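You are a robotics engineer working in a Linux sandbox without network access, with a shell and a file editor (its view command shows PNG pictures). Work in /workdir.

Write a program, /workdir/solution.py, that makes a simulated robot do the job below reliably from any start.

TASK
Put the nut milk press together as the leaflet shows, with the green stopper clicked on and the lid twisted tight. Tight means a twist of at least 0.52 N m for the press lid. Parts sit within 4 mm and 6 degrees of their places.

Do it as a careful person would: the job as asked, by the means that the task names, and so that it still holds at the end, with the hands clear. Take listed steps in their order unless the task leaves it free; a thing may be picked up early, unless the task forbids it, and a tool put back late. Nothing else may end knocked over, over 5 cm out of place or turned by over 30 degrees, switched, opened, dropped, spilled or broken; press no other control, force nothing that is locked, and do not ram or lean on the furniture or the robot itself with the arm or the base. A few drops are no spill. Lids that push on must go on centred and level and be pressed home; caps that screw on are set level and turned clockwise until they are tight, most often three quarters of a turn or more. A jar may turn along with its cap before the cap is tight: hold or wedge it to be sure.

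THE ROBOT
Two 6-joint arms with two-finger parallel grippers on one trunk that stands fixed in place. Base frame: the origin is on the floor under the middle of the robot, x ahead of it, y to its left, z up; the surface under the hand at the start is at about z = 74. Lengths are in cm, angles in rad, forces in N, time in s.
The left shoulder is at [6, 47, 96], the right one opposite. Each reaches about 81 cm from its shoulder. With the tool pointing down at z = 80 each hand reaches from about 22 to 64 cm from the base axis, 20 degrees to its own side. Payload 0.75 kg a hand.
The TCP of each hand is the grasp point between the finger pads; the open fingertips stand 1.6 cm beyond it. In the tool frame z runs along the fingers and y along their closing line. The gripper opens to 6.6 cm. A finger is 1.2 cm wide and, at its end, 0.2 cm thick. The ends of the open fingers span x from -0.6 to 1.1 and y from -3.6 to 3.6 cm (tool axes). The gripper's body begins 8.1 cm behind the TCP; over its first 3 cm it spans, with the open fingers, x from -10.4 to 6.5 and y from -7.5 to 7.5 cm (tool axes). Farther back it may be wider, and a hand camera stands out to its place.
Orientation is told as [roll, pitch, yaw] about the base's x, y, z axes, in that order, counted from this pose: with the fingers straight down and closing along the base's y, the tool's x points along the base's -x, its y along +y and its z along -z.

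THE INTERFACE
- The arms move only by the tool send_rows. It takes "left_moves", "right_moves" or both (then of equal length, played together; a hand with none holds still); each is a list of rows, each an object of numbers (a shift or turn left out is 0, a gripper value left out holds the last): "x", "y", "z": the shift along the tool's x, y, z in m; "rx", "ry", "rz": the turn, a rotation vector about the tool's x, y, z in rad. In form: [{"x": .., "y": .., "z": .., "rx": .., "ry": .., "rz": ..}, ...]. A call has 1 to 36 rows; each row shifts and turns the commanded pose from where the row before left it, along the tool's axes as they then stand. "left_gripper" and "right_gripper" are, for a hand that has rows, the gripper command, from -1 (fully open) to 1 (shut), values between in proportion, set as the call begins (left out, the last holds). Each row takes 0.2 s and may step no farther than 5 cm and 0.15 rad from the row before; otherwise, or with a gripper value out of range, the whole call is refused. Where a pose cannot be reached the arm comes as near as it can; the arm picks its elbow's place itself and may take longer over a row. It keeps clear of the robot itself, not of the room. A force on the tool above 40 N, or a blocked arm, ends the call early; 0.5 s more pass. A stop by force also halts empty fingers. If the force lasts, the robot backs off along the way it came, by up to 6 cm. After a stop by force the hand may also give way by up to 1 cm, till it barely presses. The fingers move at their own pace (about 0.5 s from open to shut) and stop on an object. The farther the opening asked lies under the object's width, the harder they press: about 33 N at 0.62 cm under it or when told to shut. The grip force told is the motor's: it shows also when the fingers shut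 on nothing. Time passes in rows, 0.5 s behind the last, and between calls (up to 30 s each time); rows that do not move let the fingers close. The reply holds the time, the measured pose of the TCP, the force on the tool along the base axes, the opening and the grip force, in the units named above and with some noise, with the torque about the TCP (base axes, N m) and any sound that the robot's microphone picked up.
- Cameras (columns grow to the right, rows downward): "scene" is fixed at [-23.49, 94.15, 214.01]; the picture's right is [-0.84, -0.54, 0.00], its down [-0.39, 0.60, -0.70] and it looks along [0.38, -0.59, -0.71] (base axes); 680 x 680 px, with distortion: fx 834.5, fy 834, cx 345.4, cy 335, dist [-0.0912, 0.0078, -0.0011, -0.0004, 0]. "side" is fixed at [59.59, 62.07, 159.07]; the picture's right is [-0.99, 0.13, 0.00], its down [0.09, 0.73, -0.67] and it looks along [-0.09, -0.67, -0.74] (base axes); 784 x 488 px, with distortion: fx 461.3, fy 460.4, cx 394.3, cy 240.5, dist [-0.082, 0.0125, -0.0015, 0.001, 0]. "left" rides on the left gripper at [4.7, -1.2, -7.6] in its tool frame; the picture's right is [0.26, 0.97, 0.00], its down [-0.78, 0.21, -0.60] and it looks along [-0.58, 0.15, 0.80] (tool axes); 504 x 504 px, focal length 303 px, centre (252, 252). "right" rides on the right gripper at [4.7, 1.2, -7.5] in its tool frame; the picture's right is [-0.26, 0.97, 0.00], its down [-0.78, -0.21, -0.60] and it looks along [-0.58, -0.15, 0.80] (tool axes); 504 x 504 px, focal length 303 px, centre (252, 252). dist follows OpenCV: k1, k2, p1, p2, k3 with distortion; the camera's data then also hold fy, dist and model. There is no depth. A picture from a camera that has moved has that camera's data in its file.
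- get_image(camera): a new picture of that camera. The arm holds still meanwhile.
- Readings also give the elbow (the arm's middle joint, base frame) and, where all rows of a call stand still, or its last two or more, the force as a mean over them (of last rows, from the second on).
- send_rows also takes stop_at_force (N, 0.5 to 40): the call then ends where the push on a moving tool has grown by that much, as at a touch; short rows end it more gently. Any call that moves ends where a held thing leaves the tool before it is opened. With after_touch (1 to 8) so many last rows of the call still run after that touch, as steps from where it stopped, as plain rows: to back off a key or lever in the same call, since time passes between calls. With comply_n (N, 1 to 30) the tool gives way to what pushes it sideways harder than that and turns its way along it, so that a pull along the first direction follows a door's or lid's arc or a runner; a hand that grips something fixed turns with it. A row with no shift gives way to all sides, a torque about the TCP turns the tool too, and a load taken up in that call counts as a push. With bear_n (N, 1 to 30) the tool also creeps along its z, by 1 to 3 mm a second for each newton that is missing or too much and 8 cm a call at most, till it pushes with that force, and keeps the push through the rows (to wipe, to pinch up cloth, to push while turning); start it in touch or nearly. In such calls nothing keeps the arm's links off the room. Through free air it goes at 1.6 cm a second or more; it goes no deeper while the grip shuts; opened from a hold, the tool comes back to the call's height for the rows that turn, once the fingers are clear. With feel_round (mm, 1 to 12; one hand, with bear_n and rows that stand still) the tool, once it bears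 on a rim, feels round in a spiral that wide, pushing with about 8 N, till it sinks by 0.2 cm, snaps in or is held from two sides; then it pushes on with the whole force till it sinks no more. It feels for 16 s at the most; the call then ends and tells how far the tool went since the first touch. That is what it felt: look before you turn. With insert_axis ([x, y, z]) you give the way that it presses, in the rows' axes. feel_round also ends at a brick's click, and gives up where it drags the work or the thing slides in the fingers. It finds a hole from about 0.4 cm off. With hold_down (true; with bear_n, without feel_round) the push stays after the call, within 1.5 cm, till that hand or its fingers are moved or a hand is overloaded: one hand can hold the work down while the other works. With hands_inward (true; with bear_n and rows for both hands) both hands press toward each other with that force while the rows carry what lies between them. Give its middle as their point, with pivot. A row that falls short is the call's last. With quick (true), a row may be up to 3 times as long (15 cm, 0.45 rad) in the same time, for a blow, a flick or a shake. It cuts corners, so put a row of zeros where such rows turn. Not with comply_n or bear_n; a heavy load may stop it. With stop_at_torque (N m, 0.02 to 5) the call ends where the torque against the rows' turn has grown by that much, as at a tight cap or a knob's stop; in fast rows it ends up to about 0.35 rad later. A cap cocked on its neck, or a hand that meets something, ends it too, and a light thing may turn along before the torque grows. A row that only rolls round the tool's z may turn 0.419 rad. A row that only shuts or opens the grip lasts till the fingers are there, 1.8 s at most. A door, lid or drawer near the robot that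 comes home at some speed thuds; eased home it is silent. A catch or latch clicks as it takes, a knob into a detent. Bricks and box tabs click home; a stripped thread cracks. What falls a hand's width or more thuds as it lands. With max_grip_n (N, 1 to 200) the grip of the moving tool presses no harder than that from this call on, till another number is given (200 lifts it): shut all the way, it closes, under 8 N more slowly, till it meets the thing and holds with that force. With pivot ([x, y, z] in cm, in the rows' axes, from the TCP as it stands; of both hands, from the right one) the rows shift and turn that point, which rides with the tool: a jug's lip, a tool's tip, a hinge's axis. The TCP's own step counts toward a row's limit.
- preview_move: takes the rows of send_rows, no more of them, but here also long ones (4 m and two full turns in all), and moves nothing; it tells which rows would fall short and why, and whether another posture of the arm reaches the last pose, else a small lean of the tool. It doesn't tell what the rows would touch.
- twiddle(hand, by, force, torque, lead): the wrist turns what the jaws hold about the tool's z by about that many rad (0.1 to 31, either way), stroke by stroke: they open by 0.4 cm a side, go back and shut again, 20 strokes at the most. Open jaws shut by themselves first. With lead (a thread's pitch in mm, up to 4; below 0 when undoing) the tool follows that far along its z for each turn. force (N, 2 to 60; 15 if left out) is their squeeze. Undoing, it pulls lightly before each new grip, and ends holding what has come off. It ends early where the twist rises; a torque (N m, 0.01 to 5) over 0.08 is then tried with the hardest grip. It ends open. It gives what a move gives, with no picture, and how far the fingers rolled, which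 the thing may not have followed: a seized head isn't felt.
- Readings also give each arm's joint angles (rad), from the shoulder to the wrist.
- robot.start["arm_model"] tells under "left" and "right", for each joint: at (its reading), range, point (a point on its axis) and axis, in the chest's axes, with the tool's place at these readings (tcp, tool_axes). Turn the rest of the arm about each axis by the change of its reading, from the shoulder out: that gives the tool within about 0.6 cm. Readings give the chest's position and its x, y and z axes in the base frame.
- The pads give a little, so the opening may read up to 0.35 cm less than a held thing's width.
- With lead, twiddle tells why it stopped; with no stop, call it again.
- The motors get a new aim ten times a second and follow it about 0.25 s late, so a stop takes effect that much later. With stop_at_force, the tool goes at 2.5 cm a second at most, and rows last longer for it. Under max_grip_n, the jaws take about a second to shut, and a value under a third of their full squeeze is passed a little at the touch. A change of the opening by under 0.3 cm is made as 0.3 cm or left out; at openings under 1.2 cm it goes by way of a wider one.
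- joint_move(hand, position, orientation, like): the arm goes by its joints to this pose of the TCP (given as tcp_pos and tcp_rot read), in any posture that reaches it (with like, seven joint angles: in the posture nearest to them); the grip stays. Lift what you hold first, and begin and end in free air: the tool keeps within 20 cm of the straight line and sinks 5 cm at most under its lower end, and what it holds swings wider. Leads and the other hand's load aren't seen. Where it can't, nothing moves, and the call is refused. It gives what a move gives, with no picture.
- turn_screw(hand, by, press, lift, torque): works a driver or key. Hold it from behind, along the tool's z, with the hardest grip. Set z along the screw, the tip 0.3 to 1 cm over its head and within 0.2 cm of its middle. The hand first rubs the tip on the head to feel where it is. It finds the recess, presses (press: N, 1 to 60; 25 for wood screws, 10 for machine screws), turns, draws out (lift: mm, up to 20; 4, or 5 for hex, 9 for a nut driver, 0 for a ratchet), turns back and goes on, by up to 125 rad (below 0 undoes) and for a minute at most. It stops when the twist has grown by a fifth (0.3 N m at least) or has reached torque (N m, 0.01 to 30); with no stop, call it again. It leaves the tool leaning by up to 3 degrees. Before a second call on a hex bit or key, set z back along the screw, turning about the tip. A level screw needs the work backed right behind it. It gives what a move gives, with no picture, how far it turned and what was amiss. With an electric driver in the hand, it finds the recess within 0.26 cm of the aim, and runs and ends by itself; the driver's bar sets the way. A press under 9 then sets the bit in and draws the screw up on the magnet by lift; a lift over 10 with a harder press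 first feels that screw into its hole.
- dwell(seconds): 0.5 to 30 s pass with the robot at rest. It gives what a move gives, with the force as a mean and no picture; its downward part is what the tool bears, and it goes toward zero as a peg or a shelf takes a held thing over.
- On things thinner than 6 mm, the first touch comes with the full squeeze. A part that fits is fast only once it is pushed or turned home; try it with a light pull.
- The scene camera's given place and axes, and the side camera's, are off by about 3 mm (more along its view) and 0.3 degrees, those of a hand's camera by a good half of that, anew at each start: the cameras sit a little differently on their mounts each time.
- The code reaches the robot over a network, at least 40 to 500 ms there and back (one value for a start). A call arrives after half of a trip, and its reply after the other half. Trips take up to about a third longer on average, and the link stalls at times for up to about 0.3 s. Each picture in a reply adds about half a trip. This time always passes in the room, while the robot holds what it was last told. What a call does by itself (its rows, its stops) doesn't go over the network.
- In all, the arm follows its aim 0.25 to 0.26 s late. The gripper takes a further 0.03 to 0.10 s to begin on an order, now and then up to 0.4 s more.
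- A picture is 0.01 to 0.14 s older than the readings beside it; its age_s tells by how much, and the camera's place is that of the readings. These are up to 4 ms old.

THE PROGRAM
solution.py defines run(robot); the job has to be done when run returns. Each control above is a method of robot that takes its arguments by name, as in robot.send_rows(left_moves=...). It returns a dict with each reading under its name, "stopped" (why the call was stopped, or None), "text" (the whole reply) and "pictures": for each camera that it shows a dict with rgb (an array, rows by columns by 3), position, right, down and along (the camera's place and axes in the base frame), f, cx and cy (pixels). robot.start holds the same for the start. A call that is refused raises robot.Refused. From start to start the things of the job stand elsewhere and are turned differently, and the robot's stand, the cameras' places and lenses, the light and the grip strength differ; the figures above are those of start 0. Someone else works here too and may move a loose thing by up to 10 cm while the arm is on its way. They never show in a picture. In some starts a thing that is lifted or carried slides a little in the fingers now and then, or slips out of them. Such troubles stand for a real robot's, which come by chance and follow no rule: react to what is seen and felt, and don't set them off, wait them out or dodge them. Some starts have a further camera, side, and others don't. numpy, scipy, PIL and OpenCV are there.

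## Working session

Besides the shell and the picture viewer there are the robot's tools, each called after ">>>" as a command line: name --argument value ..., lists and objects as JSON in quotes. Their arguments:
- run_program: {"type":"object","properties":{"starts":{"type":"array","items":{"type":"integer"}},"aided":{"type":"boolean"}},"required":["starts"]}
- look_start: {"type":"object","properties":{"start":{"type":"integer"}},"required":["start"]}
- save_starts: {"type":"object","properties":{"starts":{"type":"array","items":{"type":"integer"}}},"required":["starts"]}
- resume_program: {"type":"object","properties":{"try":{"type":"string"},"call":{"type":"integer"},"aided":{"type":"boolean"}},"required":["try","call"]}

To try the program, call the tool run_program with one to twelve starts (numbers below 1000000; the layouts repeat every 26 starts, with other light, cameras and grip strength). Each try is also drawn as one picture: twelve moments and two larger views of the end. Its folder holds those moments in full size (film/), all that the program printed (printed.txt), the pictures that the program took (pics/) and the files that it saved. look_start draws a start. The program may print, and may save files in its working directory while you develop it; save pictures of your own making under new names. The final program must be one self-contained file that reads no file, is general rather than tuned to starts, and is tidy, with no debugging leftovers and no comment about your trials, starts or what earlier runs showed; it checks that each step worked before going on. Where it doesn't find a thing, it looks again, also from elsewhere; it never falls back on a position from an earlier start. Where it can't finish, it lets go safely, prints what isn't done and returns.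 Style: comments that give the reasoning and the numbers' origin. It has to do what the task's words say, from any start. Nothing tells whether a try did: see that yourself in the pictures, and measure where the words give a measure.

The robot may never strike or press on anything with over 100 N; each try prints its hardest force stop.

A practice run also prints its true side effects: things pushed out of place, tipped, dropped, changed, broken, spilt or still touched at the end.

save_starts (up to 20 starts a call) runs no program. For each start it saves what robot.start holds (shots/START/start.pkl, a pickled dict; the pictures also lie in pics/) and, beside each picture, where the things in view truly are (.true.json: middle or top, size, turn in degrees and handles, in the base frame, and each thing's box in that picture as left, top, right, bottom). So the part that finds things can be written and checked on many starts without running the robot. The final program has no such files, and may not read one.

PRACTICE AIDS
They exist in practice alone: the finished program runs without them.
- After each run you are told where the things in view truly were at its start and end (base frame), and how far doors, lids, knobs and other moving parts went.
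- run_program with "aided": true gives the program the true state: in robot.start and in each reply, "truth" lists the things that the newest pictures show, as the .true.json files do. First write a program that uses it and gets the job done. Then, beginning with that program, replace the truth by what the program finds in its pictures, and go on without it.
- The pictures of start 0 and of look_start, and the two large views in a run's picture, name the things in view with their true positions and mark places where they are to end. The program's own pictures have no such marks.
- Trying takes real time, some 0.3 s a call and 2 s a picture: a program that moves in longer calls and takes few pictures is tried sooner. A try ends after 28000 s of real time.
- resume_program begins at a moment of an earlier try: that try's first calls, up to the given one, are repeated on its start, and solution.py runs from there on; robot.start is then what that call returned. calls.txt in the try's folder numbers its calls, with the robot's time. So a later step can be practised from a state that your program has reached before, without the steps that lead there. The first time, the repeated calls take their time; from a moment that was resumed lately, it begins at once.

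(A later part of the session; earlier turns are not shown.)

View /tmp/o.png

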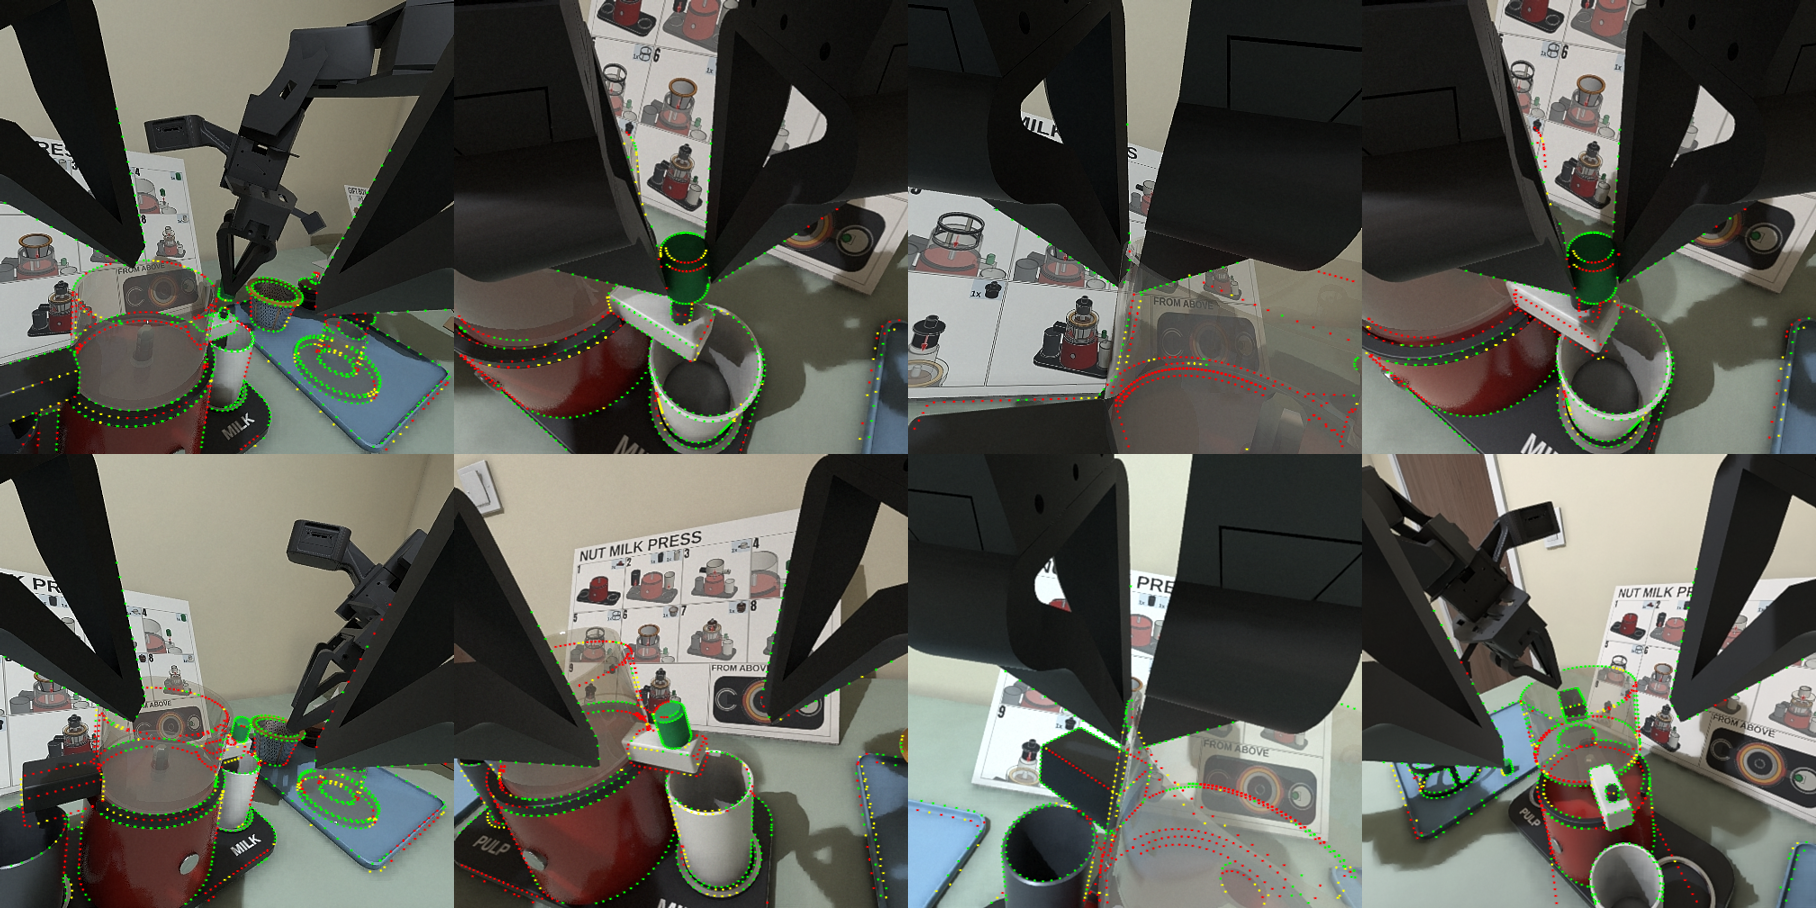

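```bash
cd /workdir && ls && wc -l src/* && cat src/00_head.py src/10_geometry.py src/20_shapes.py src/25_models.py
```

```text
dev
pics
runs
shots
solution.py
src
start0
tools
   16 src/00_head.py
  159 src/10_geometry.py
  146 src/20_shapes.py
   81 src/25_models.py
  221 src/30_vision.py
  247 src/40_world.py
  154 src/50_search.py
   54 src/55_parts.py
  205 src/58_planning.py
  134 src/60_motion.py
   67 src/70_eyes.py
  129 src/75_hands.py
  285 src/80_job.py
 1898 total
"""Assemble the nut milk press."""

import collections
import copy
import functools
import itertools
import math

import cv2
import numpy as np
from numpy.linalg import norm
from scipy.ndimage import gaussian_filter1d
from scipy.spatial import ConvexHull
from scipy.spatial.transform import Rotation

DEG = math.pi / 180
# ---------------------------------------------------------------------------
# Poses (4 x 4 matrices, cm) and the arms' kinematics
# ---------------------------------------------------------------------------

UP = np.array([0.0, 0.0, 1.0])
FINGERS_DOWN = np.diag([-1.0, 1.0, -1.0])
HANDS = ("left", "right")
OTHER = {"left": "right", "right": "left"}


def rot(vector):
    return cv2.Rodrigues(np.asarray(vector, float))[0]


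def rotvec(matrix):
    return Rotation.from_matrix(matrix[:3, :3]).as_rotvec()


def rot_y(angle):
    c, s = math.cos(angle), math.sin(angle)
    return np.array([[c, 0, s], [0, 1, 0], [-s, 0, c]])


def rot_z(angle):
    c, s = math.cos(angle), math.sin(angle)
    return np.array([[c, -s, 0], [s, c, 0], [0, 0, 1]])


def pose(position=(0, 0, 0), rotation=None):
    result = np.eye(4)
    result[:3, 3] = position
    if rotation is not None:
        result[:3, :3] = rotation
    return result


def inverse(frame):
    return pose(-frame[:3, :3].T @ frame[:3, 3], frame[:3, :3].T)


def apply(frame, points):
    return np.asarray(points, float) @ frame[:3, :3].T + frame[:3, 3]


def shifted(frame, shift):
    return pose(frame[:3, 3] + shift, frame[:3, :3])


def nudged(frame, change):
    """The frame shifted by change[:3] and turned about its own origin by change[3:]."""
    return pose(frame[:3, 3] + change[:3], rot(change[3:]) @ frame[:3, :3])


def difference(frame, origin):
    """The change that nudges origin into frame."""
    return np.r_[frame[:3, 3] - origin[:3, 3], rotvec(frame[:3, :3] @ origin[:3, :3].T)]


def yaw_of(frame):
    return math.atan2(frame[1, 0] - frame[0, 1], frame[0, 0] + frame[1, 1])


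def tilt_of(frame):
    return math.acos(min(1.0, max(-1.0, frame[2, 2])))


def wrap(angle):
    return (angle + math.pi) % (2 * math.pi) - math.pi


def unit(vectors):
    return vectors / np.maximum(norm(vectors, axis=-1, keepdims=True), 1e-9)


def leaning(heading, lean):
    """Tool axes with the fingers tipped from straight down toward a compass heading.

    The closing line stays level, so the pads still lie flat on upright walls.
    """
    return rot_z(heading) @ rot_y(-lean) @ FINGERS_DOWN


class Arm:
    """Kinematics of one arm: waist, shoulder, elbow and a roll-pitch-roll wrist.

    Lengths come from the robot's own arm model. Joint vectors hold the six
    moving joints, with the left arm's mirrored signs undone.
    """

    JOINTS = [0, 1, 3, 4, 5, 6]

    def __init__(self, model, chest):
        points = np.array(model["point"], float)
        mirror = model["axis"][0][2]
        self.signs = np.array([mirror, 1, 1, mirror, 1, mirror])
        self.limits = np.array(model["range"])[self.JOINTS]
        self.shoulder = points[1] + chest
        self.upper, self.fore = norm(points[3] - points[1]), norm(points[5] - points[3])
        self.tool = norm(model["tcp"] - points[5])
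        self.crank = math.acos((points[3, 2] - points[1, 2]) / self.upper)
        outward = rot_z(mirror * model["at"][0])[:, 0] @ (points[3] - points[1])
        self.crank = math.copysign(self.crank, outward) - model["at"][1]

    def chain(self, q):
        """A point on each joint's axis, the axes, and the tool's pose."""
        waist = rot_z(q[0])
        forearm = waist @ rot_y(q[1] + q[2])
        elbow = self.shoulder + self.upper * (waist @ rot_y(q[1] + self.crank))[:, 2]
        wrist = elbow + self.fore * forearm[:, 2]
        rolled = forearm @ rot_z(q[3])
        tool = rolled @ rot_y(q[4]) @ rot_z(q[5])
        points = np.array([self.shoulder, self.shoulder, elbow, wrist, wrist, wrist])
        axes = np.array([UP, waist[:, 1], waist[:, 1], forearm[:, 2], rolled[:, 1], tool[:, 2]])
        return points, axes, pose(wrist + self.tool * tool[:, 2], tool)

    def forward(self, q):
        return self.chain(q)[2]

    def jacobian(self, q):
        points, axes, tool = self.chain(q)
        return np.vstack([np.cross(axes, tool[:3, 3] - points).T, axes.T])

    def loads(self, q):
        """The lever of the hand's weight on each joint, as a share of a typical one."""
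        along, pitch = q[1] + q[2], q[4]
        hand = math.sin(along) * math.cos(pitch) + math.cos(along) * math.sin(pitch) * math.cos(q[3])
        elbow = self.fore * math.sin(along) + 0.5 * self.tool * hand
        shoulder = self.upper * math.sin(q[1] + self.crank) + elbow
        wrist = math.sin(along) * math.cos(pitch) * math.cos(q[3]) + math.cos(along) * math.sin(pitch)
        return np.array([0, shoulder / 55, elbow / 33, 0, wrist / 0.6, 0])

    def links(self, q):
        """Poses of the upper arm and the forearm, with z along each."""
        points = self.chain(q)[0]
        return [pose(points[1], rot_z(q[0]) @ rot_y(q[1] + self.crank)),
                pose(points[2], rot_z(q[0]) @ rot_y(q[1] + q[2]))]

    def stretch(self, tool):
        """Distance from the shoulder to the wrist."""
        return norm(tool[:3, 3] - self.tool * tool[:3, 2] - self.shoulder)

    def bearing(self, point):
        return math.atan2(point[1] - self.shoulder[1], point[0] - self.shoulder[0])

    def joints(self, tool):
        """The elbow-up, wrist-down posture for a tool pose (all but stretched if too far)."""
        x, y, z = tool[:3, 3] - self.tool * tool[:3, 2] - self.shoulder
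        cosine = (x * x + y * y + z * z - self.upper ** 2 - self.fore ** 2) / (2 * self.upper * self.fore)
        bend, waist = math.acos(min(0.97, cosine)), math.atan2(y, x)
        lean = math.atan2(math.hypot(x, y), z) - math.atan2(
            self.fore * math.sin(bend), self.upper + self.fore * math.cos(bend))
        m = (rot_z(waist) @ rot_y(lean + bend)).T @ tool[:3, :3]
        return np.array([waist, lean - self.crank, bend + self.crank, math.atan2(m[1, 2], m[0, 2]),
                         math.acos(min(1.0, m[2, 2])), math.atan2(m[2, 1], -m[2, 0])])


def read_pose(reply, hand):
    turn = Rotation.from_euler("xyz", reply[hand + "_tcp_rot"]).as_matrix()
    return pose(reply[hand + "_tcp_pos"], turn @ FINGERS_DOWN)
# ---------------------------------------------------------------------------
# Shapes: what a ray hits, and where edges are to be expected
# ---------------------------------------------------------------------------


def along_line(start, end, spacing):
    """Points and tangents on a straight edge, kept off its corners."""
    start, end = np.asarray(start, float), np.asarray(end, float)
    count = int(norm(end - start) / spacing + 0.3)
    share = (np.arange(count)[:, None] + 0.5) / max(count, 1)
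    return start + share * (end - start), np.tile(unit(end - start), (count, 1))


class Lathe:
    """A profile of (radius, height) corners swept round an upright axis.

    The profile runs outward along the underside, up the outside and inward over
    the top, so the solid is always on its left. With gap, the shape is cut away
    where |y| is smaller than that.
    """

    def __init__(self, material, profile, centre=(0.0, 0.0), gap=0.0, sharp=True):
        self.material, self.gap, self.sharp = material, gap, sharp
        self.profile = np.array(profile, float)
        self.centre = np.array([*centre, 0.0])
        self.start = self.profile[:-1]
        self.step = np.diff(self.profile, axis=0)
        self.normal = unit(self.step[:, ::-1] * [1, -1])

    def hits(self, origin, rays):
        """Distance, upward part of the normal and cosine of incidence, per ray and face."""
        origin = origin - self.centre
        (r0, z0), (dr, dz), (nr, nz) = self.start.T, self.step.T, self.normal.T
        x, y, z = rays.T[:, :, None]
        flat, mixed, offset = x * x + y * y, origin[0] * x + origin[1] * y, origin[:2] @ origin[:2]
        g0, g1 = nr * r0 - nz * (origin[2] - z0), -nz * z
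        a, b, c = nr * nr * flat - g1 * g1, nr * nr * mixed - g0 * g1, nr * nr * offset - g0 * g0
        with np.errstate(all="ignore"):
            t = np.where(nr == 0, -g0 / g1, (-b - np.sign(nr) * np.sqrt(b * b - a * c)) / a)
            radius = np.sqrt(offset + 2 * mixed * t + flat * t * t)
            share = np.where(nr == 0, (radius - r0) / dr, (origin[2] + t * z - z0) / dz)
            facing = -(nr * (mixed + flat * t) / radius + nz * z)
            good = (t > 0) & (share >= 0) & (share <= 1) & (facing > 0)
            if self.gap:
                good &= abs(origin[1] + t * y) > self.gap
        return np.where(good, t, np.inf), np.broadcast_to(nz, t.shape), np.where(good, facing, 0)

    def edges(self, eye, spacing):
        """The circles at the profile's corners and the outlines of its walls."""
        eye = eye - self.centre
        for radius, height in np.unique(self.profile, axis=0):
            if radius > 0:
                angle = np.linspace(0, 2 * math.pi, max(8, int(6.28 * radius / spacing)), False)
                c, s = np.cos(angle), np.sin(angle)
                keep = abs(radius * s) >= 1.1 * self.gap
                yield (np.c_[radius * c, radius * s, 0 * c + height][keep] + self.centre,
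                       np.c_[-s, c, 0 * c][keep])
        for (r0, z0), (dr, dz), (nr, nz) in zip(self.start, self.step, self.normal):
            cosine = (nr * r0 + nz * (z0 - eye[2])) / (nr * norm(eye[:2]) + 1e-12)
            for side in (-1, 1) if abs(cosine) < 1 else ():
                turn = rot_z(math.atan2(eye[1], eye[0]) + side * math.acos(cosine))
                yield along_line(turn @ [r0, 0, z0] + self.centre,
                                 turn @ [r0 + dr, 0, z0 + dz] + self.centre, spacing)

    def bounds(self):
        radius, top = self.profile.max(axis=0)
        return self.centre + [[-radius, -radius, self.profile[:, 1].min()], [radius, radius, top]]

    def distance(self, points):
        """Distance from the upright cylinder that encloses the shape (negative inside)."""
        radius, top = self.profile.max(axis=0)
        aside = norm((points - self.centre)[..., :2], axis=-1) - radius
        above = np.maximum(points[..., 2] - top, self.profile[:, 1].min() - points[..., 2])
        return np.where((aside > 0) & (above > 0), np.hypot(aside, above), np.maximum(aside, above))


class Slab(Lathe):
    """A low profile swept round a rectangle: a tray or plate with rounded corners."""

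    def __init__(self, material, profile, core):
        super().__init__(material, profile)
        self.core = np.array(core, float)

    def hits(self, origin, rays):
        # The walls are so low that a ray meets a face where it changes sides
        # between the heights of the face's two ends.
        t = (self.profile[:, 1] - origin[2]) / np.minimum(rays[:, 2:], -1e-6)
        beyond = [np.maximum(abs(origin[k] + t * rays[:, k:k + 1]) - self.core[k], 0) for k in (0, 1)]
        outside = np.hypot(*beyond) >= self.profile[:, 0]
        good = (outside[:, :-1] != outside[:, 1:]) & (t[:, 1:] > 0)
        t = np.where(good, (t[:, :-1] + t[:, 1:]) / 2, np.inf)
        upward = np.broadcast_to(self.normal[:, 1], t.shape)
        return t, upward, np.where(upward > 0.9, -rays[:, 2:], 0.5)

    def edges(self, eye, spacing):
        for radius, height in self.profile[self.profile[:, 0] > 0]:
            for quarter in range(4):
                turn = rot_z(quarter * math.pi / 2)
                a, b = self.core[::-1] if quarter % 2 else self.core
                yield along_line(turn @ [a + radius, -b, height], turn @ [a + radius, b, height], spacing)
                angle = np.linspace(0, math.pi / 2, int(1.57 * radius / spacing) + 2)
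                c, s = np.cos(angle), np.sin(angle)
                yield (np.c_[a + radius * c, b + radius * s, 0 * c + height] @ turn.T,
                       np.c_[-s, c, 0 * c] @ turn.T)

    def bounds(self):
        return super().bounds() + np.outer([-1, 1], [*self.core, 0])

    def distance(self, points):
        """Distance from the rim or from the floor within it."""
        radius, top = self.profile.max(axis=0)
        aside = norm(np.maximum(abs(points[..., :2]) - self.core, 0), axis=-1) - radius
        rim = np.maximum(abs(aside + 0.3) - 0.3, points[..., 2] - top)
        return np.minimum(rim, np.maximum(aside, points[..., 2] - self.profile[-1, 1]))


class Hull:
    """A convex solid round some corners; ridges are the pairs of them that show as edges."""

    def __init__(self, material, corners, ridges=()):
        self.material, self.sharp, self.ridges = material, bool(ridges), ridges
        self.corners = np.array(corners, float)
        self.planes = np.unique(ConvexHull(self.corners).equations.round(7), axis=0)

    def hits(self, origin, rays):
        slope = rays @ self.planes[:, :3].T + 1e-12
        t = -(self.planes @ [*origin, 1]) / slope
        entry, leave = np.where(slope < 0, t, -np.inf), np.where(slope > 0, t, np.inf).min(axis=1)
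        face, entry = entry.argmax(axis=1), entry.max(axis=1)
        t = np.where((entry < leave) & (entry > 0), entry, np.inf)
        return t[:, None], self.planes[face, 2:3], -slope[np.arange(len(rays)), face, None]

    def edges(self, eye, spacing):
        for first, second in self.ridges:
            yield along_line(self.corners[first], self.corners[second], spacing)

    def bounds(self):
        return np.array([self.corners.min(axis=0), self.corners.max(axis=0)])

    def distance(self, points):
        return (points @ self.planes[:, :3].T + self.planes[:, 3]).max(axis=-1)


def box(material, low, high, sharp=True):
    ridges = [(i, i + bit) for i in range(8) for bit in (1, 2, 4) if sharp and not i & bit]
    return Hull(material, list(itertools.product(*zip(low, high))), ridges)
# ---------------------------------------------------------------------------
# The things of the job and the gripper. Sizes are in cm, triangulated from
# close hand-camera views; each origin is the middle of the thing's underside.
# ---------------------------------------------------------------------------


def ring(material, inner, outer, bottom, top, **options):
    return Lathe(material, [(inner, bottom), (outer, bottom), (outer, top), (inner, top),
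                            (inner, bottom)], **options)


def glint(inner, outer, height):
    """The end face of a clear wall, which shows denser than the wall itself."""
    return Lathe("clear", [(outer, height), (inner, height)], sharp=False)


def cup(outside, inside):
    return [Lathe(outside, [(0, 0), (2.5, 0), (2.89, 7.6), (2.67, 7.6)]),
            Lathe(inside, [(2.67, 7.6), (2.3, 0.3), (0, 0.3)], sharp=False)]


TRAY = [Slab("blue", [(2.0, 0), (1.9, 1.05), (1.62, 1.05), (1.35, 0.4), (0, 0.4)], (11.1, 13.1))]

# The base's x axis points from the pulp side to the milk side, its y axis to the back.
SHAPES = {
    "base": [Slab("plate", [(3.1, 0), (3.1, 1.3), (0, 1.3)], (11.1, 3.5)),
             Lathe("red", [(6.4, 1.3), (6.2, 10.03), (0, 10.03)]),
             ring("black", 5.65, 6.2, 10.03, 10.73, gap=1.9),
             Lathe("steel", [(0.6, 10.03), (0.6, 13.2), (0, 13.2)], sharp=False),
             Lathe("steel", [(3.24, 1.78), (2.85, 1.78)], centre=(10.4, 0)),
             Lathe("steel", [(3.24, 1.78), (2.85, 1.78)], centre=(-10.4, 0))],
    "left tray": TRAY,
    "right tray": TRAY,
    "pulp cup": cup("grey", "soot"),
    "milk cup": cup("white", "shaded"),
    "bowl": [ring("clear", 5.24, 5.49, 0.48, 7.0), ring("clear", 0.88, 5.49, 0, 0.48),
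             glint(5.24, 5.49, 7.0), glint(5.24, 5.49, 0.48),
             box("white", (5.3, -1.0, 0.1), (10.2, 1.0, 1.7)),
             box("black", (-10.15, -1.34, 0.1), (-5.3, 1.34, 2.3)),
             Lathe("black", [(0.46, 1.7), (0.46, 2.57), (0, 2.57)], centre=(8.9, 0))],
    "stopper": [Lathe("green", [(0, 0), (0.9, 0), (0.9, 2.0), (0.7, 2.2), (0, 2.2)])],
    "cage": [ring("black", 4.66, 5.05, 0, 0.8), ring("black", 4.68, 5.05, 5.0, 6.0),
             box("black", (4.7, -0.45, 0.8), (5.0, 0.45, 5.0)),
             box("black", (-5.0, -0.45, 0.8), (-4.7, 0.45, 5.0)),
             box("white", (-0.49, 4.68, 0.8), (0.49, 5.0, 5.0)),
             box("white", (-0.49, -5.0, 0.8), (0.49, -4.68, 5.0))],
    "strainer": [ring("orange", 4.12, 5.05, 6.05, 6.4),
                 Lathe("mesh", [(0, 0), (3.15, 0), (4.35, 6.05)]),
                 Lathe("sieve", [(4.12, 6.05), (2.95, 0.3), (0, 0.3)], sharp=False)],
    "auger": [Lathe("brown", [(0, 0), (2.2, 0), (3.1, 4.25), (3.1, 4.98)], sharp=False),
              Lathe("brown", [(3.1, 4.98), (0.8, 5.62)]),
              Lathe("steel", [(0.8, 5.62), (0.8, 7.28), (0.65, 7.5), (0, 7.5)])],
    "lid": [ring("clear", 5.61, 5.95, 0, 1.01), ring("clear", 2.55, 5.95, 1.01, 1.41),
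            Lathe("clear", [(2.55, 1.41), (2.95, 1.41), (2.95, 6.8), (2.73, 6.8), (2.55, 1.41)]),
            glint(2.73, 2.95, 6.8)],
    "pusher": [Lathe("black", [(0, 0), (2.19, 0), (2.42, 0.3), (2.42, 3.8), (3.07, 3.8),
                               (3.07, 4.29), (1.15, 4.66)]),
               Lathe("black", [(1.15, 4.66), (1.15, 6.37), (1.0, 6.6), (0, 6.6)])],
}
FIXTURES = ("base", "left tray", "right tray")
TRAY_FLOOR = 0.4


@functools.lru_cache(maxsize=64)
def fingers(opening):
    """Both fingers in the tool's axes: a blade that tapers to the tip, and its root."""
    blade = ([(x, y, 1.65) for y in (0, 0.21) for x in (-0.13, 0.87)]
             + [(x, y, -3.2) for y in (0.48, 2.31) for x in (-1.87, 1.85)])
    root = [(x, y, z) for y in (0.55, 2.4)
            for z, *ends in ((-3.3, -1.8, 1.8), (-4.7, -2.6, 2.8), (-5.3, -2.8, 3.1), (-8.1, -2, 2))
            for x in ends]
    return [Hull("black", [(x, side * (y + opening / 2), z) for x, y, z in corners], ridges)
            for corners, ridges in ((blade, [(0, 1), (0, 4), (3, 7)]), (root, ()))
            for side in (1, -1)]


# Rail, motor, hand camera and the block opposite it, in the tool's axes.
GRIPPER_BODY = [box("black", low, high, sharp=False) for low, high in (
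    ((-2.5, -7.5, -10.6), (2.5, 7.5, -8.1)), ((-3.0, -3.2, -21.0), (3.4, 3.2, -8.1)),
    ((3.9, -2.6, -9.6), (6.5, 2.6, -7.0)), ((-10.4, -3.0, -15.0), (-3.0, 3.0, -9.5)))]
ARM_LINK = box("black", (-6.0, -5.0, -3.0), (3.5, 5.0, 33.0), sharp=False)
```

```bash
cd /workdir && cat src/30_vision.py src/40_world.py
```

```text
# ---------------------------------------------------------------------------
# Pictures: predicted edges and where they really lie
# ---------------------------------------------------------------------------

TABLE_Z = 74.0

# Colours of well-lit upward faces, as the hand cameras show them.
COLOURS = {
    "table": (172, 182, 168), "blue": (120, 148, 176), "plate": (58, 55, 54),
    "red": (160, 50, 42), "black": (44, 43, 44), "steel": (165, 162, 155),
    "white": (205, 203, 198), "grey": (64, 66, 68), "green": (35, 115, 62),
    "orange": (190, 130, 48), "mesh": (118, 130, 145), "sieve": (72, 66, 64),
    "brown": (72, 50, 42), "clear": (160, 152, 142), "shaded": (150, 146, 140),
    "soot": (24, 22, 22),
}
CLEAR_OPACITY = 0.25     # share of the background that one face of clear plastic hides
PROFILE = np.arange(-5.75, 6, 0.5)     # pixels across an edge at which it is predicted
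LENS_BLUR = 1.0          # pixels


def tones(rgb):
    """Log brightness and two log colour ratios: steps in them ignore exposure and cast.

    The offset keeps the grain of dark pixels down. Colour counts double, since
    shadows change it less than they change brightness.
    """
    mix = np.array([[0.33, 0.34, 0.33], [1.0, 0.0, -1.0], [-0.6, 1.2, -0.6]], np.float32)
    return np.log(np.asarray(rgb, np.float32) + 25) @ mix.T


@functools.lru_cache(maxsize=256)
def enclosing_ball(shape):
    low, high = shape.bounds()
    return (low + high) / 2, norm(high - low) / 2


def trace(bodies, eye, rays):
    """The colour seen along each ray, and the distance to the first opaque face."""
    with np.errstate(all="ignore"):
        depth = np.where(rays[:, 2] < 0, (TABLE_Z - 1 - eye[2]) / rays[:, 2], np.inf)
    colour = np.tile(np.array(COLOURS["table"], float), (len(rays), 1))
    veils = []
    for shapes, frame in bodies:
        origin, local = (eye - frame[:3, 3]) @ frame[:3, :3], rays @ frame[:3, :3]
        for shape in shapes:
            middle, radius = enclosing_ball(shape)
            middle = middle - origin
            reach = middle @ middle - radius ** 2
            near = np.flatnonzero(local @ middle > (math.sqrt(reach) if reach > 0 else -np.inf))
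            if not len(near):
                continue
            t, upward, facing = shape.hits(origin, local[near])
            light = 0.58 + np.where(upward > 0, 0.34, 0.1) * upward + 0.1 * facing
            if shape.material == "clear":
                veils.append((near, t, 0.4 + 0.6 * light))
                continue
            first = np.arange(len(near)), t.argmin(axis=1)
            front = t[first] < depth[near]
            depth[near[front]] = t[first][front]
            colour[near[front]] = np.outer(light[first][front], COLOURS[shape.material])
    for near, t, light in veils:
        front = t < depth[near, None]
        count = front.sum(axis=1)
        through = ((1 - CLEAR_OPACITY) ** count)[:, None]
        own = np.outer((light * front).sum(axis=1) / np.maximum(count, 1), COLOURS["clear"])
        colour[near] = through * colour[near] + (1 - through) * own
    return colour, depth


class View:
    """One picture with its lens. Points are given in the camera's axes."""

    def __init__(self, name, picture):
        self.name = name
        self.rgb = np.asarray(picture["rgb"])
        self.size = np.array(self.rgb.shape[1::-1])
        self.focal = np.array([picture["f"], picture.get("fy", picture["f"])], float)
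        self.middle = np.array([picture["cx"], picture["cy"]], float) - 0.5
        self.dist = np.array(picture.get("dist", np.zeros(5)), float)
        u, _, v = np.linalg.svd(np.c_[picture["right"], picture["down"], picture["along"]])
        self.told = pose(picture["position"], u @ v)
        self.tones = tones(cv2.GaussianBlur(self.rgb.astype(np.float32), (0, 0), 0.6))
        self.free = np.full(self.rgb.shape[:2], np.inf, np.float32)     # depth up to the robot
        self.slopes = {}

    def pixels(self, points):
        ahead = np.maximum(points[..., 2], 0.05)
        x, y = np.clip(points[..., 0] / ahead, -50, 50), np.clip(points[..., 1] / ahead, -50, 50)
        if self.dist.any():
            k1, k2, p1, p2, k3 = self.dist
            rr = np.minimum(x * x + y * y, 2.0)
            scale = 1 + rr * (k1 + rr * (k2 + rr * k3))
            x, y = (x * scale + 2 * p1 * x * y + p2 * (rr + 2 * x * x),
                    y * scale + p1 * (rr + 2 * y * y) + 2 * p2 * x * y)
        return np.stack([x, y], axis=-1) * self.focal + self.middle

    def rays(self, pixels):
        flat = ((pixels - self.middle) / self.focal).reshape(-1, 1, 2)
        if self.dist.any() and len(flat):
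            flat = cv2.undistortPoints(flat, np.eye(3), self.dist)
        return unit(np.c_[flat[:, 0], np.ones(len(flat))])

    def mask(self, camera, robot):
        """Note where the robot's own bodies are in the way, with a margin of a few pixels."""
        rows, columns = np.mgrid[1:self.size[1]:3, 1:self.size[0]:3]
        rays = self.rays(np.stack([columns, rows], axis=-1))
        _, distance = trace(robot, camera[:3, 3], rays @ camera[:3, :3].T)
        depth = (distance * rays[:, 2]).reshape(rows.shape).astype(np.float32)
        self.free = cv2.resize(cv2.erode(depth, np.ones((3, 3))), tuple(map(int, self.size)),
                               interpolation=cv2.INTER_NEAREST)

    def shows(self, points, margin=0.0):
        """Which points fall inside the picture and no more than margin behind the robot."""
        pixels = self.pixels(points)
        inside = (points[..., 2] > 1) & np.all((pixels > 4) & (pixels < self.size - 5), axis=-1)
        column, row = np.moveaxis(np.clip(np.rint(pixels), 0, self.size - 1).astype(int), -1, 0)
        return inside & (points[..., 2] < self.free[row, column] + margin)

    def sample(self, image, pixels):
        return cv2.remap(image, pixels.astype(np.float32), None, cv2.INTER_LINEAR,
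                         borderMode=cv2.BORDER_REPLICATE)

    def gradients(self, blur):
        """Tone gradients along columns and rows, scaled so that any distinct edge counts 1."""
        blur = round(2 * blur) / 2
        if blur not in self.slopes:
            down, right = np.gradient(cv2.GaussianBlur(self.tones, (0, 0), blur), axis=(0, 1))
            size = np.sqrt((down ** 2 + right ** 2).sum(axis=2))
            nearby = cv2.dilate(size, np.ones((2 * round(blur) + 1,) * 2))
            scale = np.hypot(nearby, 0.035 / blur)[..., None]
            self.slopes[blur] = right / scale, down / scale
        return self.slopes[blur]


class Outline:
    """The visible edge points of one body in one view, each with its expected look."""

    def __init__(self, view, camera, body, bodies, spacing_px=5.0, margin=0.0):
        shapes, frame = body
        self.view, self.to_camera = view, inverse(camera) @ frame
        eye = apply(inverse(frame), camera[:3, 3])
        spacing = spacing_px * max(norm(eye), 12.0) / view.focal[0]
        found = [edge for shape in shapes if shape.sharp for edge in shape.edges(eye, spacing)]
        points, tangents = (np.vstack(part) for part in zip(*found))
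        keep = view.shows(apply(self.to_camera, points), margin)
        bodies = bodies if keep.any() else []
        offsets = apply(frame, points[keep]) - camera[:3, 3]
        keep[keep] = trace(bodies, camera[:3, 3], unit(offsets))[1] > norm(offsets, axis=1) - 0.5
        points, tangents = points[keep], tangents[keep]
        pixels = view.pixels(apply(self.to_camera, points))
        along = unit(view.pixels(apply(self.to_camera, points + 0.01 * tangents)) - pixels)
        normals = along[:, ::-1] * [1, -1]
        across = pixels[:, None] + PROFILE[:, None] * normals[:, None]
        colour, _ = trace(bodies, camera[:3, 3], view.rays(across) @ camera[:3, :3].T)
        steps = np.diff(tones(colour).reshape(len(points), len(PROFILE), 3), axis=1)
        # A point speaks for its body only where its own step is the main one nearby.
        own = norm(steps[:, len(PROFILE) // 2 - 1], axis=1)
        keep = (own > 0.02) & (own > 0.6 * norm(steps, axis=2).max(axis=1, initial=0))
        colour = colour.reshape(len(points), len(PROFILE), 3)[keep]
        blurred = tones(gaussian_filter1d(colour, 2 * LENS_BLUR, axis=1, mode="nearest"))
        self.points, self.tangents = points[keep], tangents[keep]
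        self.pixels, self.normals = pixels[keep], normals[keep]
        self.looks = np.diff(blurred, axis=1)[:, 3:-3]
        # Faint creases depend on where the light comes from, so they count for less.
        self.weights = np.clip(own[keep] / 0.5, 0.3, 1.0)

    def __len__(self):
        return len(self.points)

    def likeness(self, reach):
        """Shifts across the edges, and how well the picture matches there (-1 to 1)."""
        width = self.looks.shape[1]
        shifts = np.arange(-reach, reach + 0.25, 0.5)
        across = np.arange(len(shifts) + width) * 0.5 - reach - width / 4
        spots = self.pixels[:, None] + across[:, None] * self.normals[:, None]
        along = self.normals[:, None, ::-1] * [1, -1]
        seen = np.diff(sum(self.view.sample(self.view.tones, spots + k * along)
                           for k in (-1.5, 0, 1.5)) / 3, axis=1)
        windows = np.lib.stride_tricks.sliding_window_view(seen, width, axis=1)
        taper = np.hanning(width + 4)[2:-2]
        product = np.einsum("nsck,nkc,k->ns", windows, self.looks, taper, optimize=True)
        energy = np.einsum("nsck,k->ns", windows ** 2, taper)
        expected = np.einsum("nkc,k->n", self.looks ** 2, taper)[:, None]
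        # An edge much fainter than predicted, or lost in the grain, matches poorly.
        return shifts, product / np.sqrt(expected * (energy + 0.04 * expected + 2e-5))

    def matches(self, reach):
        """For each point the best shift within reach, favouring near ones, and its quality."""
        shifts, score = self.likeness(reach + 0.5)
        before, middle, after = score[:, :-2], score[:, 1:-1], score[:, 2:]
        peaks = np.where((middle >= before) & (middle >= after), middle, 0)
        best = np.arange(len(score)), (peaks * (1 - 0.3 * (shifts[1:-1] / reach) ** 2)).argmax(axis=1)
        bend = np.minimum(before[best] - 2 * middle[best] + after[best], -1e-6)
        fraction = np.clip((before[best] - after[best]) / (2 * bend), -1, 1)
        return shifts[1:-1][best[1]] + 0.5 * fraction, peaks[best]

    def support(self):
        """The weight of the points that have their edge right where it is predicted."""
        shift, quality = self.matches(2.5)
        return self.weights @ ((quality > 0.6) & (abs(shift) < 1.3))

    def sensitivity(self):
        """How far each point moves across its edge as the body is nudged in the camera's axes."""
        here = apply(self.to_camera, self.points)
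        moved = self.view.pixels(here[:, None] + 1e-3 * np.eye(3)) - self.pixels[:, None]
        pull = np.einsum("nkc,nc->nk", moved, self.normals) / 1e-3
        return np.c_[pull, np.cross(here - self.to_camera[:3, 3], pull)]

    def rough_scores(self, placings, blur, most=60):
        """For many poses of the body in the camera's axes: matched and visible weight."""
        some = np.unique(np.linspace(0, len(self) - 1, most).astype(int))
        turns = placings[:, :3, :3].transpose(0, 2, 1)
        points = self.points[some] @ turns + placings[:, None, :3, 3]
        pixels = self.view.pixels(points)
        along = unit(self.view.pixels(points + 0.01 * self.tangents[some] @ turns) - pixels)
        steps = np.einsum("nkc,k->nc", self.looks[some], np.hanning(self.looks.shape[1]) ** 2)
        right, down = (np.einsum("knc,nc->kn", self.view.sample(slope, pixels), unit(steps))
                       for slope in self.view.gradients(blur))
        match = np.maximum(right * along[..., 1] - down * along[..., 0], 0) ** 3
        weight = self.view.shows(points) * self.weights[some] * len(self) / len(some)
        return (match * weight).sum(axis=1), weight.sum(axis=1)
# ---------------------------------------------------------------------------
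# What the robot believes: one Kalman filter over cameras, arms and things
# ---------------------------------------------------------------------------


def sigmas(sideways, upward, tilt, yaw):
    """Standard deviations of a nudge, from cm and degrees."""
    return np.array([sideways, sideways, upward, tilt * DEG, tilt * DEG, yaw * DEG])


# The first three follow the errors stated for this robot. The arm's error is
# an offset on each joint plus a sag that grows with the joint's lever; PLAY is
# what that leaves unexplained, and is forgotten as the arm moves on.
FIXED_CAMERA = sigmas(0.4, 0.4, 0.3, 0.3)
MOUNT = sigmas(0.2, 0.2, 0.17, 0.17)
JOINT_ERRORS = np.array([0.6, 0.8, 1.2, 2.0, 2.5, 2.0, 0.5, 0.5, 0.7]) * DEG
PLAY = sigmas(0.08, 0.1, 0.25, 0.25)
SEEN = 0.4     # share of an outline that has to match; chance gives about 0.1, a true fit 0.7


class World:
    """Poses of everything, as a mean and covariance of nudges from reference poses."""

    def __init__(self, start):
        self.arms = {hand: Arm(start["arm_model"][hand], np.round(start["chest position"], 1))
                     for hand in HANDS}
        self.mounts = {hand: inverse(read_pose(start, hand)) @ View(hand, start["pictures"][hand]).told
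                       for hand in HANDS}
        self.fixed_cameras = [name for name in start["pictures"] if name not in HANDS]
        self.slots, self.mean, self.cov = {}, np.zeros(0), np.zeros((0, 0))
        self.anchors = {}     # thing -> (hand that holds it or None, reference pose)
        self.joints, self.openings = {}, {}
        for name in self.fixed_cameras:
            self.reset(name, FIXED_CAMERA)
        for hand in HANDS:
            self.reset(hand + " mount", MOUNT)
            self.reset(hand + " joints", JOINT_ERRORS)
            self.reset(hand + " play", PLAY)
        self.note(start)

    def fork(self):
        """A copy on which a guess can be tried."""
        other = copy.copy(self)
        other.slots, other.anchors = dict(self.slots), dict(self.anchors)
        other.mean, other.cov = self.mean.copy(), self.cov.copy()
        return other

    def adopt(self, other):
        self.slots, self.anchors, self.mean, self.cov = other.slots, other.anchors, other.mean, other.cov

    def reset(self, name, spread):
        if name not in self.slots:
            self.slots[name] = np.arange(len(spread)) + len(self.mean)
            self.mean, self.cov = np.pad(self.mean, (0, len(spread))), np.pad(self.cov, (0, len(spread)))
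        self.fade(name, 0.0, spread)

    def fade(self, name, kept, spread):
        slot = self.slots[name]
        self.mean[slot] *= kept
        self.cov[slot, :] *= kept
        self.cov[:, slot] *= kept
        self.loosen(name, math.sqrt(1 - kept ** 2) * spread)

    def loosen(self, name, spread, rise=0.0):
        self.cov[self.slots[name], self.slots[name]] += spread ** 2
        self.mean[self.slots[name][2]] += rise

    def note(self, reply):
        """Take in the readings of a reply."""
        for hand in HANDS:
            self.note_pose(hand, read_pose(reply, hand))
            self.openings[hand] = max(reply[hand + "_gripper_width"], 0.0)

    def note_pose(self, hand, reading):
        joints = self.arms[hand].joints(reading)
        travel = norm(wrap(joints - self.joints.get(hand, joints)))
        self.fade(hand + " play", math.exp(-max(travel - 0.003, 0) / 0.4), PLAY)
        self.joints[hand] = joints

    # -- poses --------------------------------------------------------------

    def tool(self, hand, mean=None, joints=None):
        """Where the tool truly is at these joint readings."""
        mean = self.mean if mean is None else mean
        joints = self.joints[hand] if joints is None else joints
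        errors = mean[self.slots[hand + " joints"]]
        true = joints + errors[:6]
        true[[1, 2, 4]] += errors[6:] * self.arms[hand].loads(joints)[[1, 2, 4]]
        return nudged(self.arms[hand].forward(true), mean[self.slots[hand + " play"]])

    def joints_for(self, hand, tool):
        """The joint readings at which the tool truly has this pose."""
        arm, aim = self.arms[hand], tool
        for _ in range(3):
            aim = nudged(aim, difference(tool, self.tool(hand, joints=arm.joints(aim))))
        return arm.joints(aim)

    def camera(self, view, mean=None):
        mean = self.mean if mean is None else mean
        if view.name in HANDS:
            mount = nudged(self.mounts[view.name], mean[self.slots[view.name + " mount"]])
            return self.tool(view.name, mean) @ mount
        return nudged(view.told, mean[self.slots[view.name]])

    def frame(self, name, mean=None):
        """The pose of a thing or, for a hand's name, of its fingers."""
        mean = self.mean if mean is None else mean
        if name in HANDS:
            return self.tool(name, mean)
        holder, anchor = self.anchors[name]
        local = anchor @ nudged(np.eye(4), mean[self.slots[name]])
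        return self.tool(holder, mean) @ local if holder else local

    def derivative(self, function, names, mean):
        """How a pose that depends on these cameras, hands and things changes with the state."""
        names = set(names) | {self.anchors[name][0] for name in names if name in self.anchors}
        columns = [slot for key, slot in self.slots.items()
                   if key in names or (key not in SHAPES and key.split()[0] in names)]
        here, result = function(mean), np.zeros((6, len(mean)))
        for column in np.concatenate(columns):
            probe = mean.copy()
            probe[column] += 1e-5
            there = function(probe)
            turn = there[:3, :3] @ here[:3, :3].T
            result[:, column] = np.r_[(there - here)[:3, 3], turn[2, 1], turn[0, 2], turn[1, 0]] / 1e-5
        return result

    def held_by(self, hand):
        return next((name for name, (holder, _) in self.anchors.items() if holder == hand), None)

    def put(self, name, frame, spread):
        self.anchors[name] = None, frame
        self.reset(name, spread)

    def hand_over(self, name, holder):
        """From now on the thing rides with this hand (None: it stands); its pose stays."""
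        def relative(mean):
            frame = self.frame(name, mean)
            return inverse(self.tool(holder, mean)) @ frame if holder else frame

        anchor, slot = relative(self.mean), self.slots[name]
        change = np.eye(len(self.mean))
        change[slot] = self.derivative(lambda mean: inverse(anchor) @ relative(mean), [name, holder], self.mean)
        self.cov = change @ self.cov @ change.T
        self.mean[slot] = 0
        self.anchors[name] = holder, anchor

    # -- pictures -----------------------------------------------------------

    def bodies(self, mean=None):
        result = {name: (SHAPES[name], self.frame(name, mean)) for name in self.anchors}
        result.update({hand: (fingers(self.openings[hand]), self.tool(hand, mean)) for hand in HANDS})
        return result

    def mask(self, view):
        robot = []
        for hand, arm in self.arms.items():
            housing = [] if hand == view.name else GRIPPER_BODY
            robot.append((fingers(self.openings[hand]) + housing, self.tool(hand)))
            robot += [([ARM_LINK], frame) for frame in arm.links(self.joints[hand])]
        view.mask(self.camera(view), robot)

    def outlines(self, views, names, mean, spacing_px=5.0):
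        """(name, outline) for each of the things that a view shows enough of."""
        bodies = self.bodies(mean)
        for view in views:
            camera = self.camera(view, mean)
            for name in names:
                if name not in HANDS or name == view.name:
                    coarse = 2.0 if name in HANDS or name.endswith("tray") else 1.0
                    fine = 0.6 if name == "stopper" else 1.0
                    outline = Outline(view, camera, bodies[name], list(bodies.values()),
                                      spacing_px * coarse * fine, margin=20.0 * (name in HANDS))
                    if len(outline) >= 5:
                        yield name, outline

    def coupling(self, view, name, mean):
        return self.derivative(lambda probe: inverse(self.camera(view, probe)) @ self.frame(name, probe),
                               [view.name, name], mean)

    def scan(self, views, names):
        """A first guess of the state where it is too uncertain to follow the nearest edges.

        Draws states from the belief and narrows in on those that the pictures favour.
        """
        random = np.random.default_rng(0)
        found = [(outline, self.coupling(outline.view, name, self.mean))
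                 for name, outline in self.outlines(views, names, self.mean, 8.0)]
        if not found:
            return self.mean
        values, vectors = np.linalg.eigh(self.cov)
        root = vectors * np.sqrt(np.maximum(values, 0))
        best = np.zeros((1, len(self.mean)))
        for count, width, blur in ((4000, 1.2, 4.0), (1500, 0.35, 3.0), (1000, 0.2, 2.0), (1000, 0.1, 1.5)):
            draws = np.vstack([best, best[random.integers(len(best), size=count)]
                               + width * random.standard_normal((count, len(values))) @ root.T])
            score = 0.0
            for outline, coupling in found:
                changes = draws @ coupling.T
                placings = np.tile(outline.to_camera, (len(draws), 1, 1))
                placings[:, :3, 3] += changes[:, :3]
                placings[:, :3, :3] = Rotation.from_rotvec(changes[:, 3:]).as_matrix() @ placings[0, :3, :3]
                score = score + outline.rough_scores(placings, blur)[0]
            best = draws[np.argsort(-score)[:15]]
        return self.mean + best[0]

    def fit(self, views, names, guess=None, reaches=(7.0, 4.0, 2.5)):
        """Pull the belief onto the edges of these things (an iterated Kalman update)."""
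        mean, cov = (self.mean if guess is None else guess).copy(), self.cov
        couplings = {}
        for limit in reaches:
            terms = []
            for name, outline in self.outlines(views, [*names, *HANDS], mean):
                key = outline.view.name, name
                if key not in couplings:
                    couplings[key] = self.coupling(outline.view, name, mean)
                slopes = outline.sensitivity()
                spread = slopes @ couplings[key] @ self.cov @ couplings[key].T
                reach = min(limit, round(2.5 + 2.5 * math.sqrt((spread * slopes).sum(axis=1).max())))
                # Flaws of the shape and of the lighting move a whole outline at once.
                # The smaller the outline, the more depth and turn they feign.
                distance, size = norm(outline.to_camera[:3, 3]), np.ptp(outline.points, axis=0).max() + 0.1
                flaw = 0.012 + 0.2 * distance / outline.view.focal[0]
                turn = 0.1 + flaw / size / DEG
                terms.append((couplings[key], slopes, reach, *outline.matches(reach), outline.weights,
                              np.diag(sigmas(flaw, flaw * (1 + distance / size), 1.5 * turn, turn) ** 2)))
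            step = np.zeros(len(mean))
            for _ in range(6):
                information, pull = np.zeros_like(self.cov), np.zeros(len(mean))
                for coupling, slopes, reach, shift, quality, weights, flaw in terms:
                    miss = (shift - slopes @ (coupling @ step)) / (0.45 * reach)
                    weighted = slopes.T * (4 * weights * np.maximum(quality - 0.5, 0) / (1 + miss ** 2) ** 2)
                    damped = coupling.T @ np.linalg.inv(np.eye(6) + weighted @ slopes @ flaw)
                    information += damped @ (weighted @ slopes) @ coupling
                    pull += damped @ (weighted @ shift)
                cov = np.linalg.solve(np.eye(len(mean)) + self.cov @ information, self.cov)
                step = self.mean - mean + cov @ (pull - information @ (self.mean - mean))
            mean = mean + step
        self.mean, self.cov = mean, (cov + cov.T) / 2

    def supports(self, views, names):
        """For each thing in view, the share of its outline that the pictures bear out."""
        matched, total = {}, {}
        for name, outline in self.outlines(views, names, self.mean):
            matched[name] = matched.get(name, 0) + outline.support()
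            total[name] = total.get(name, 0) + outline.weights.sum()
        return {name: matched[name] / (total[name] + 2) for name in total}
```

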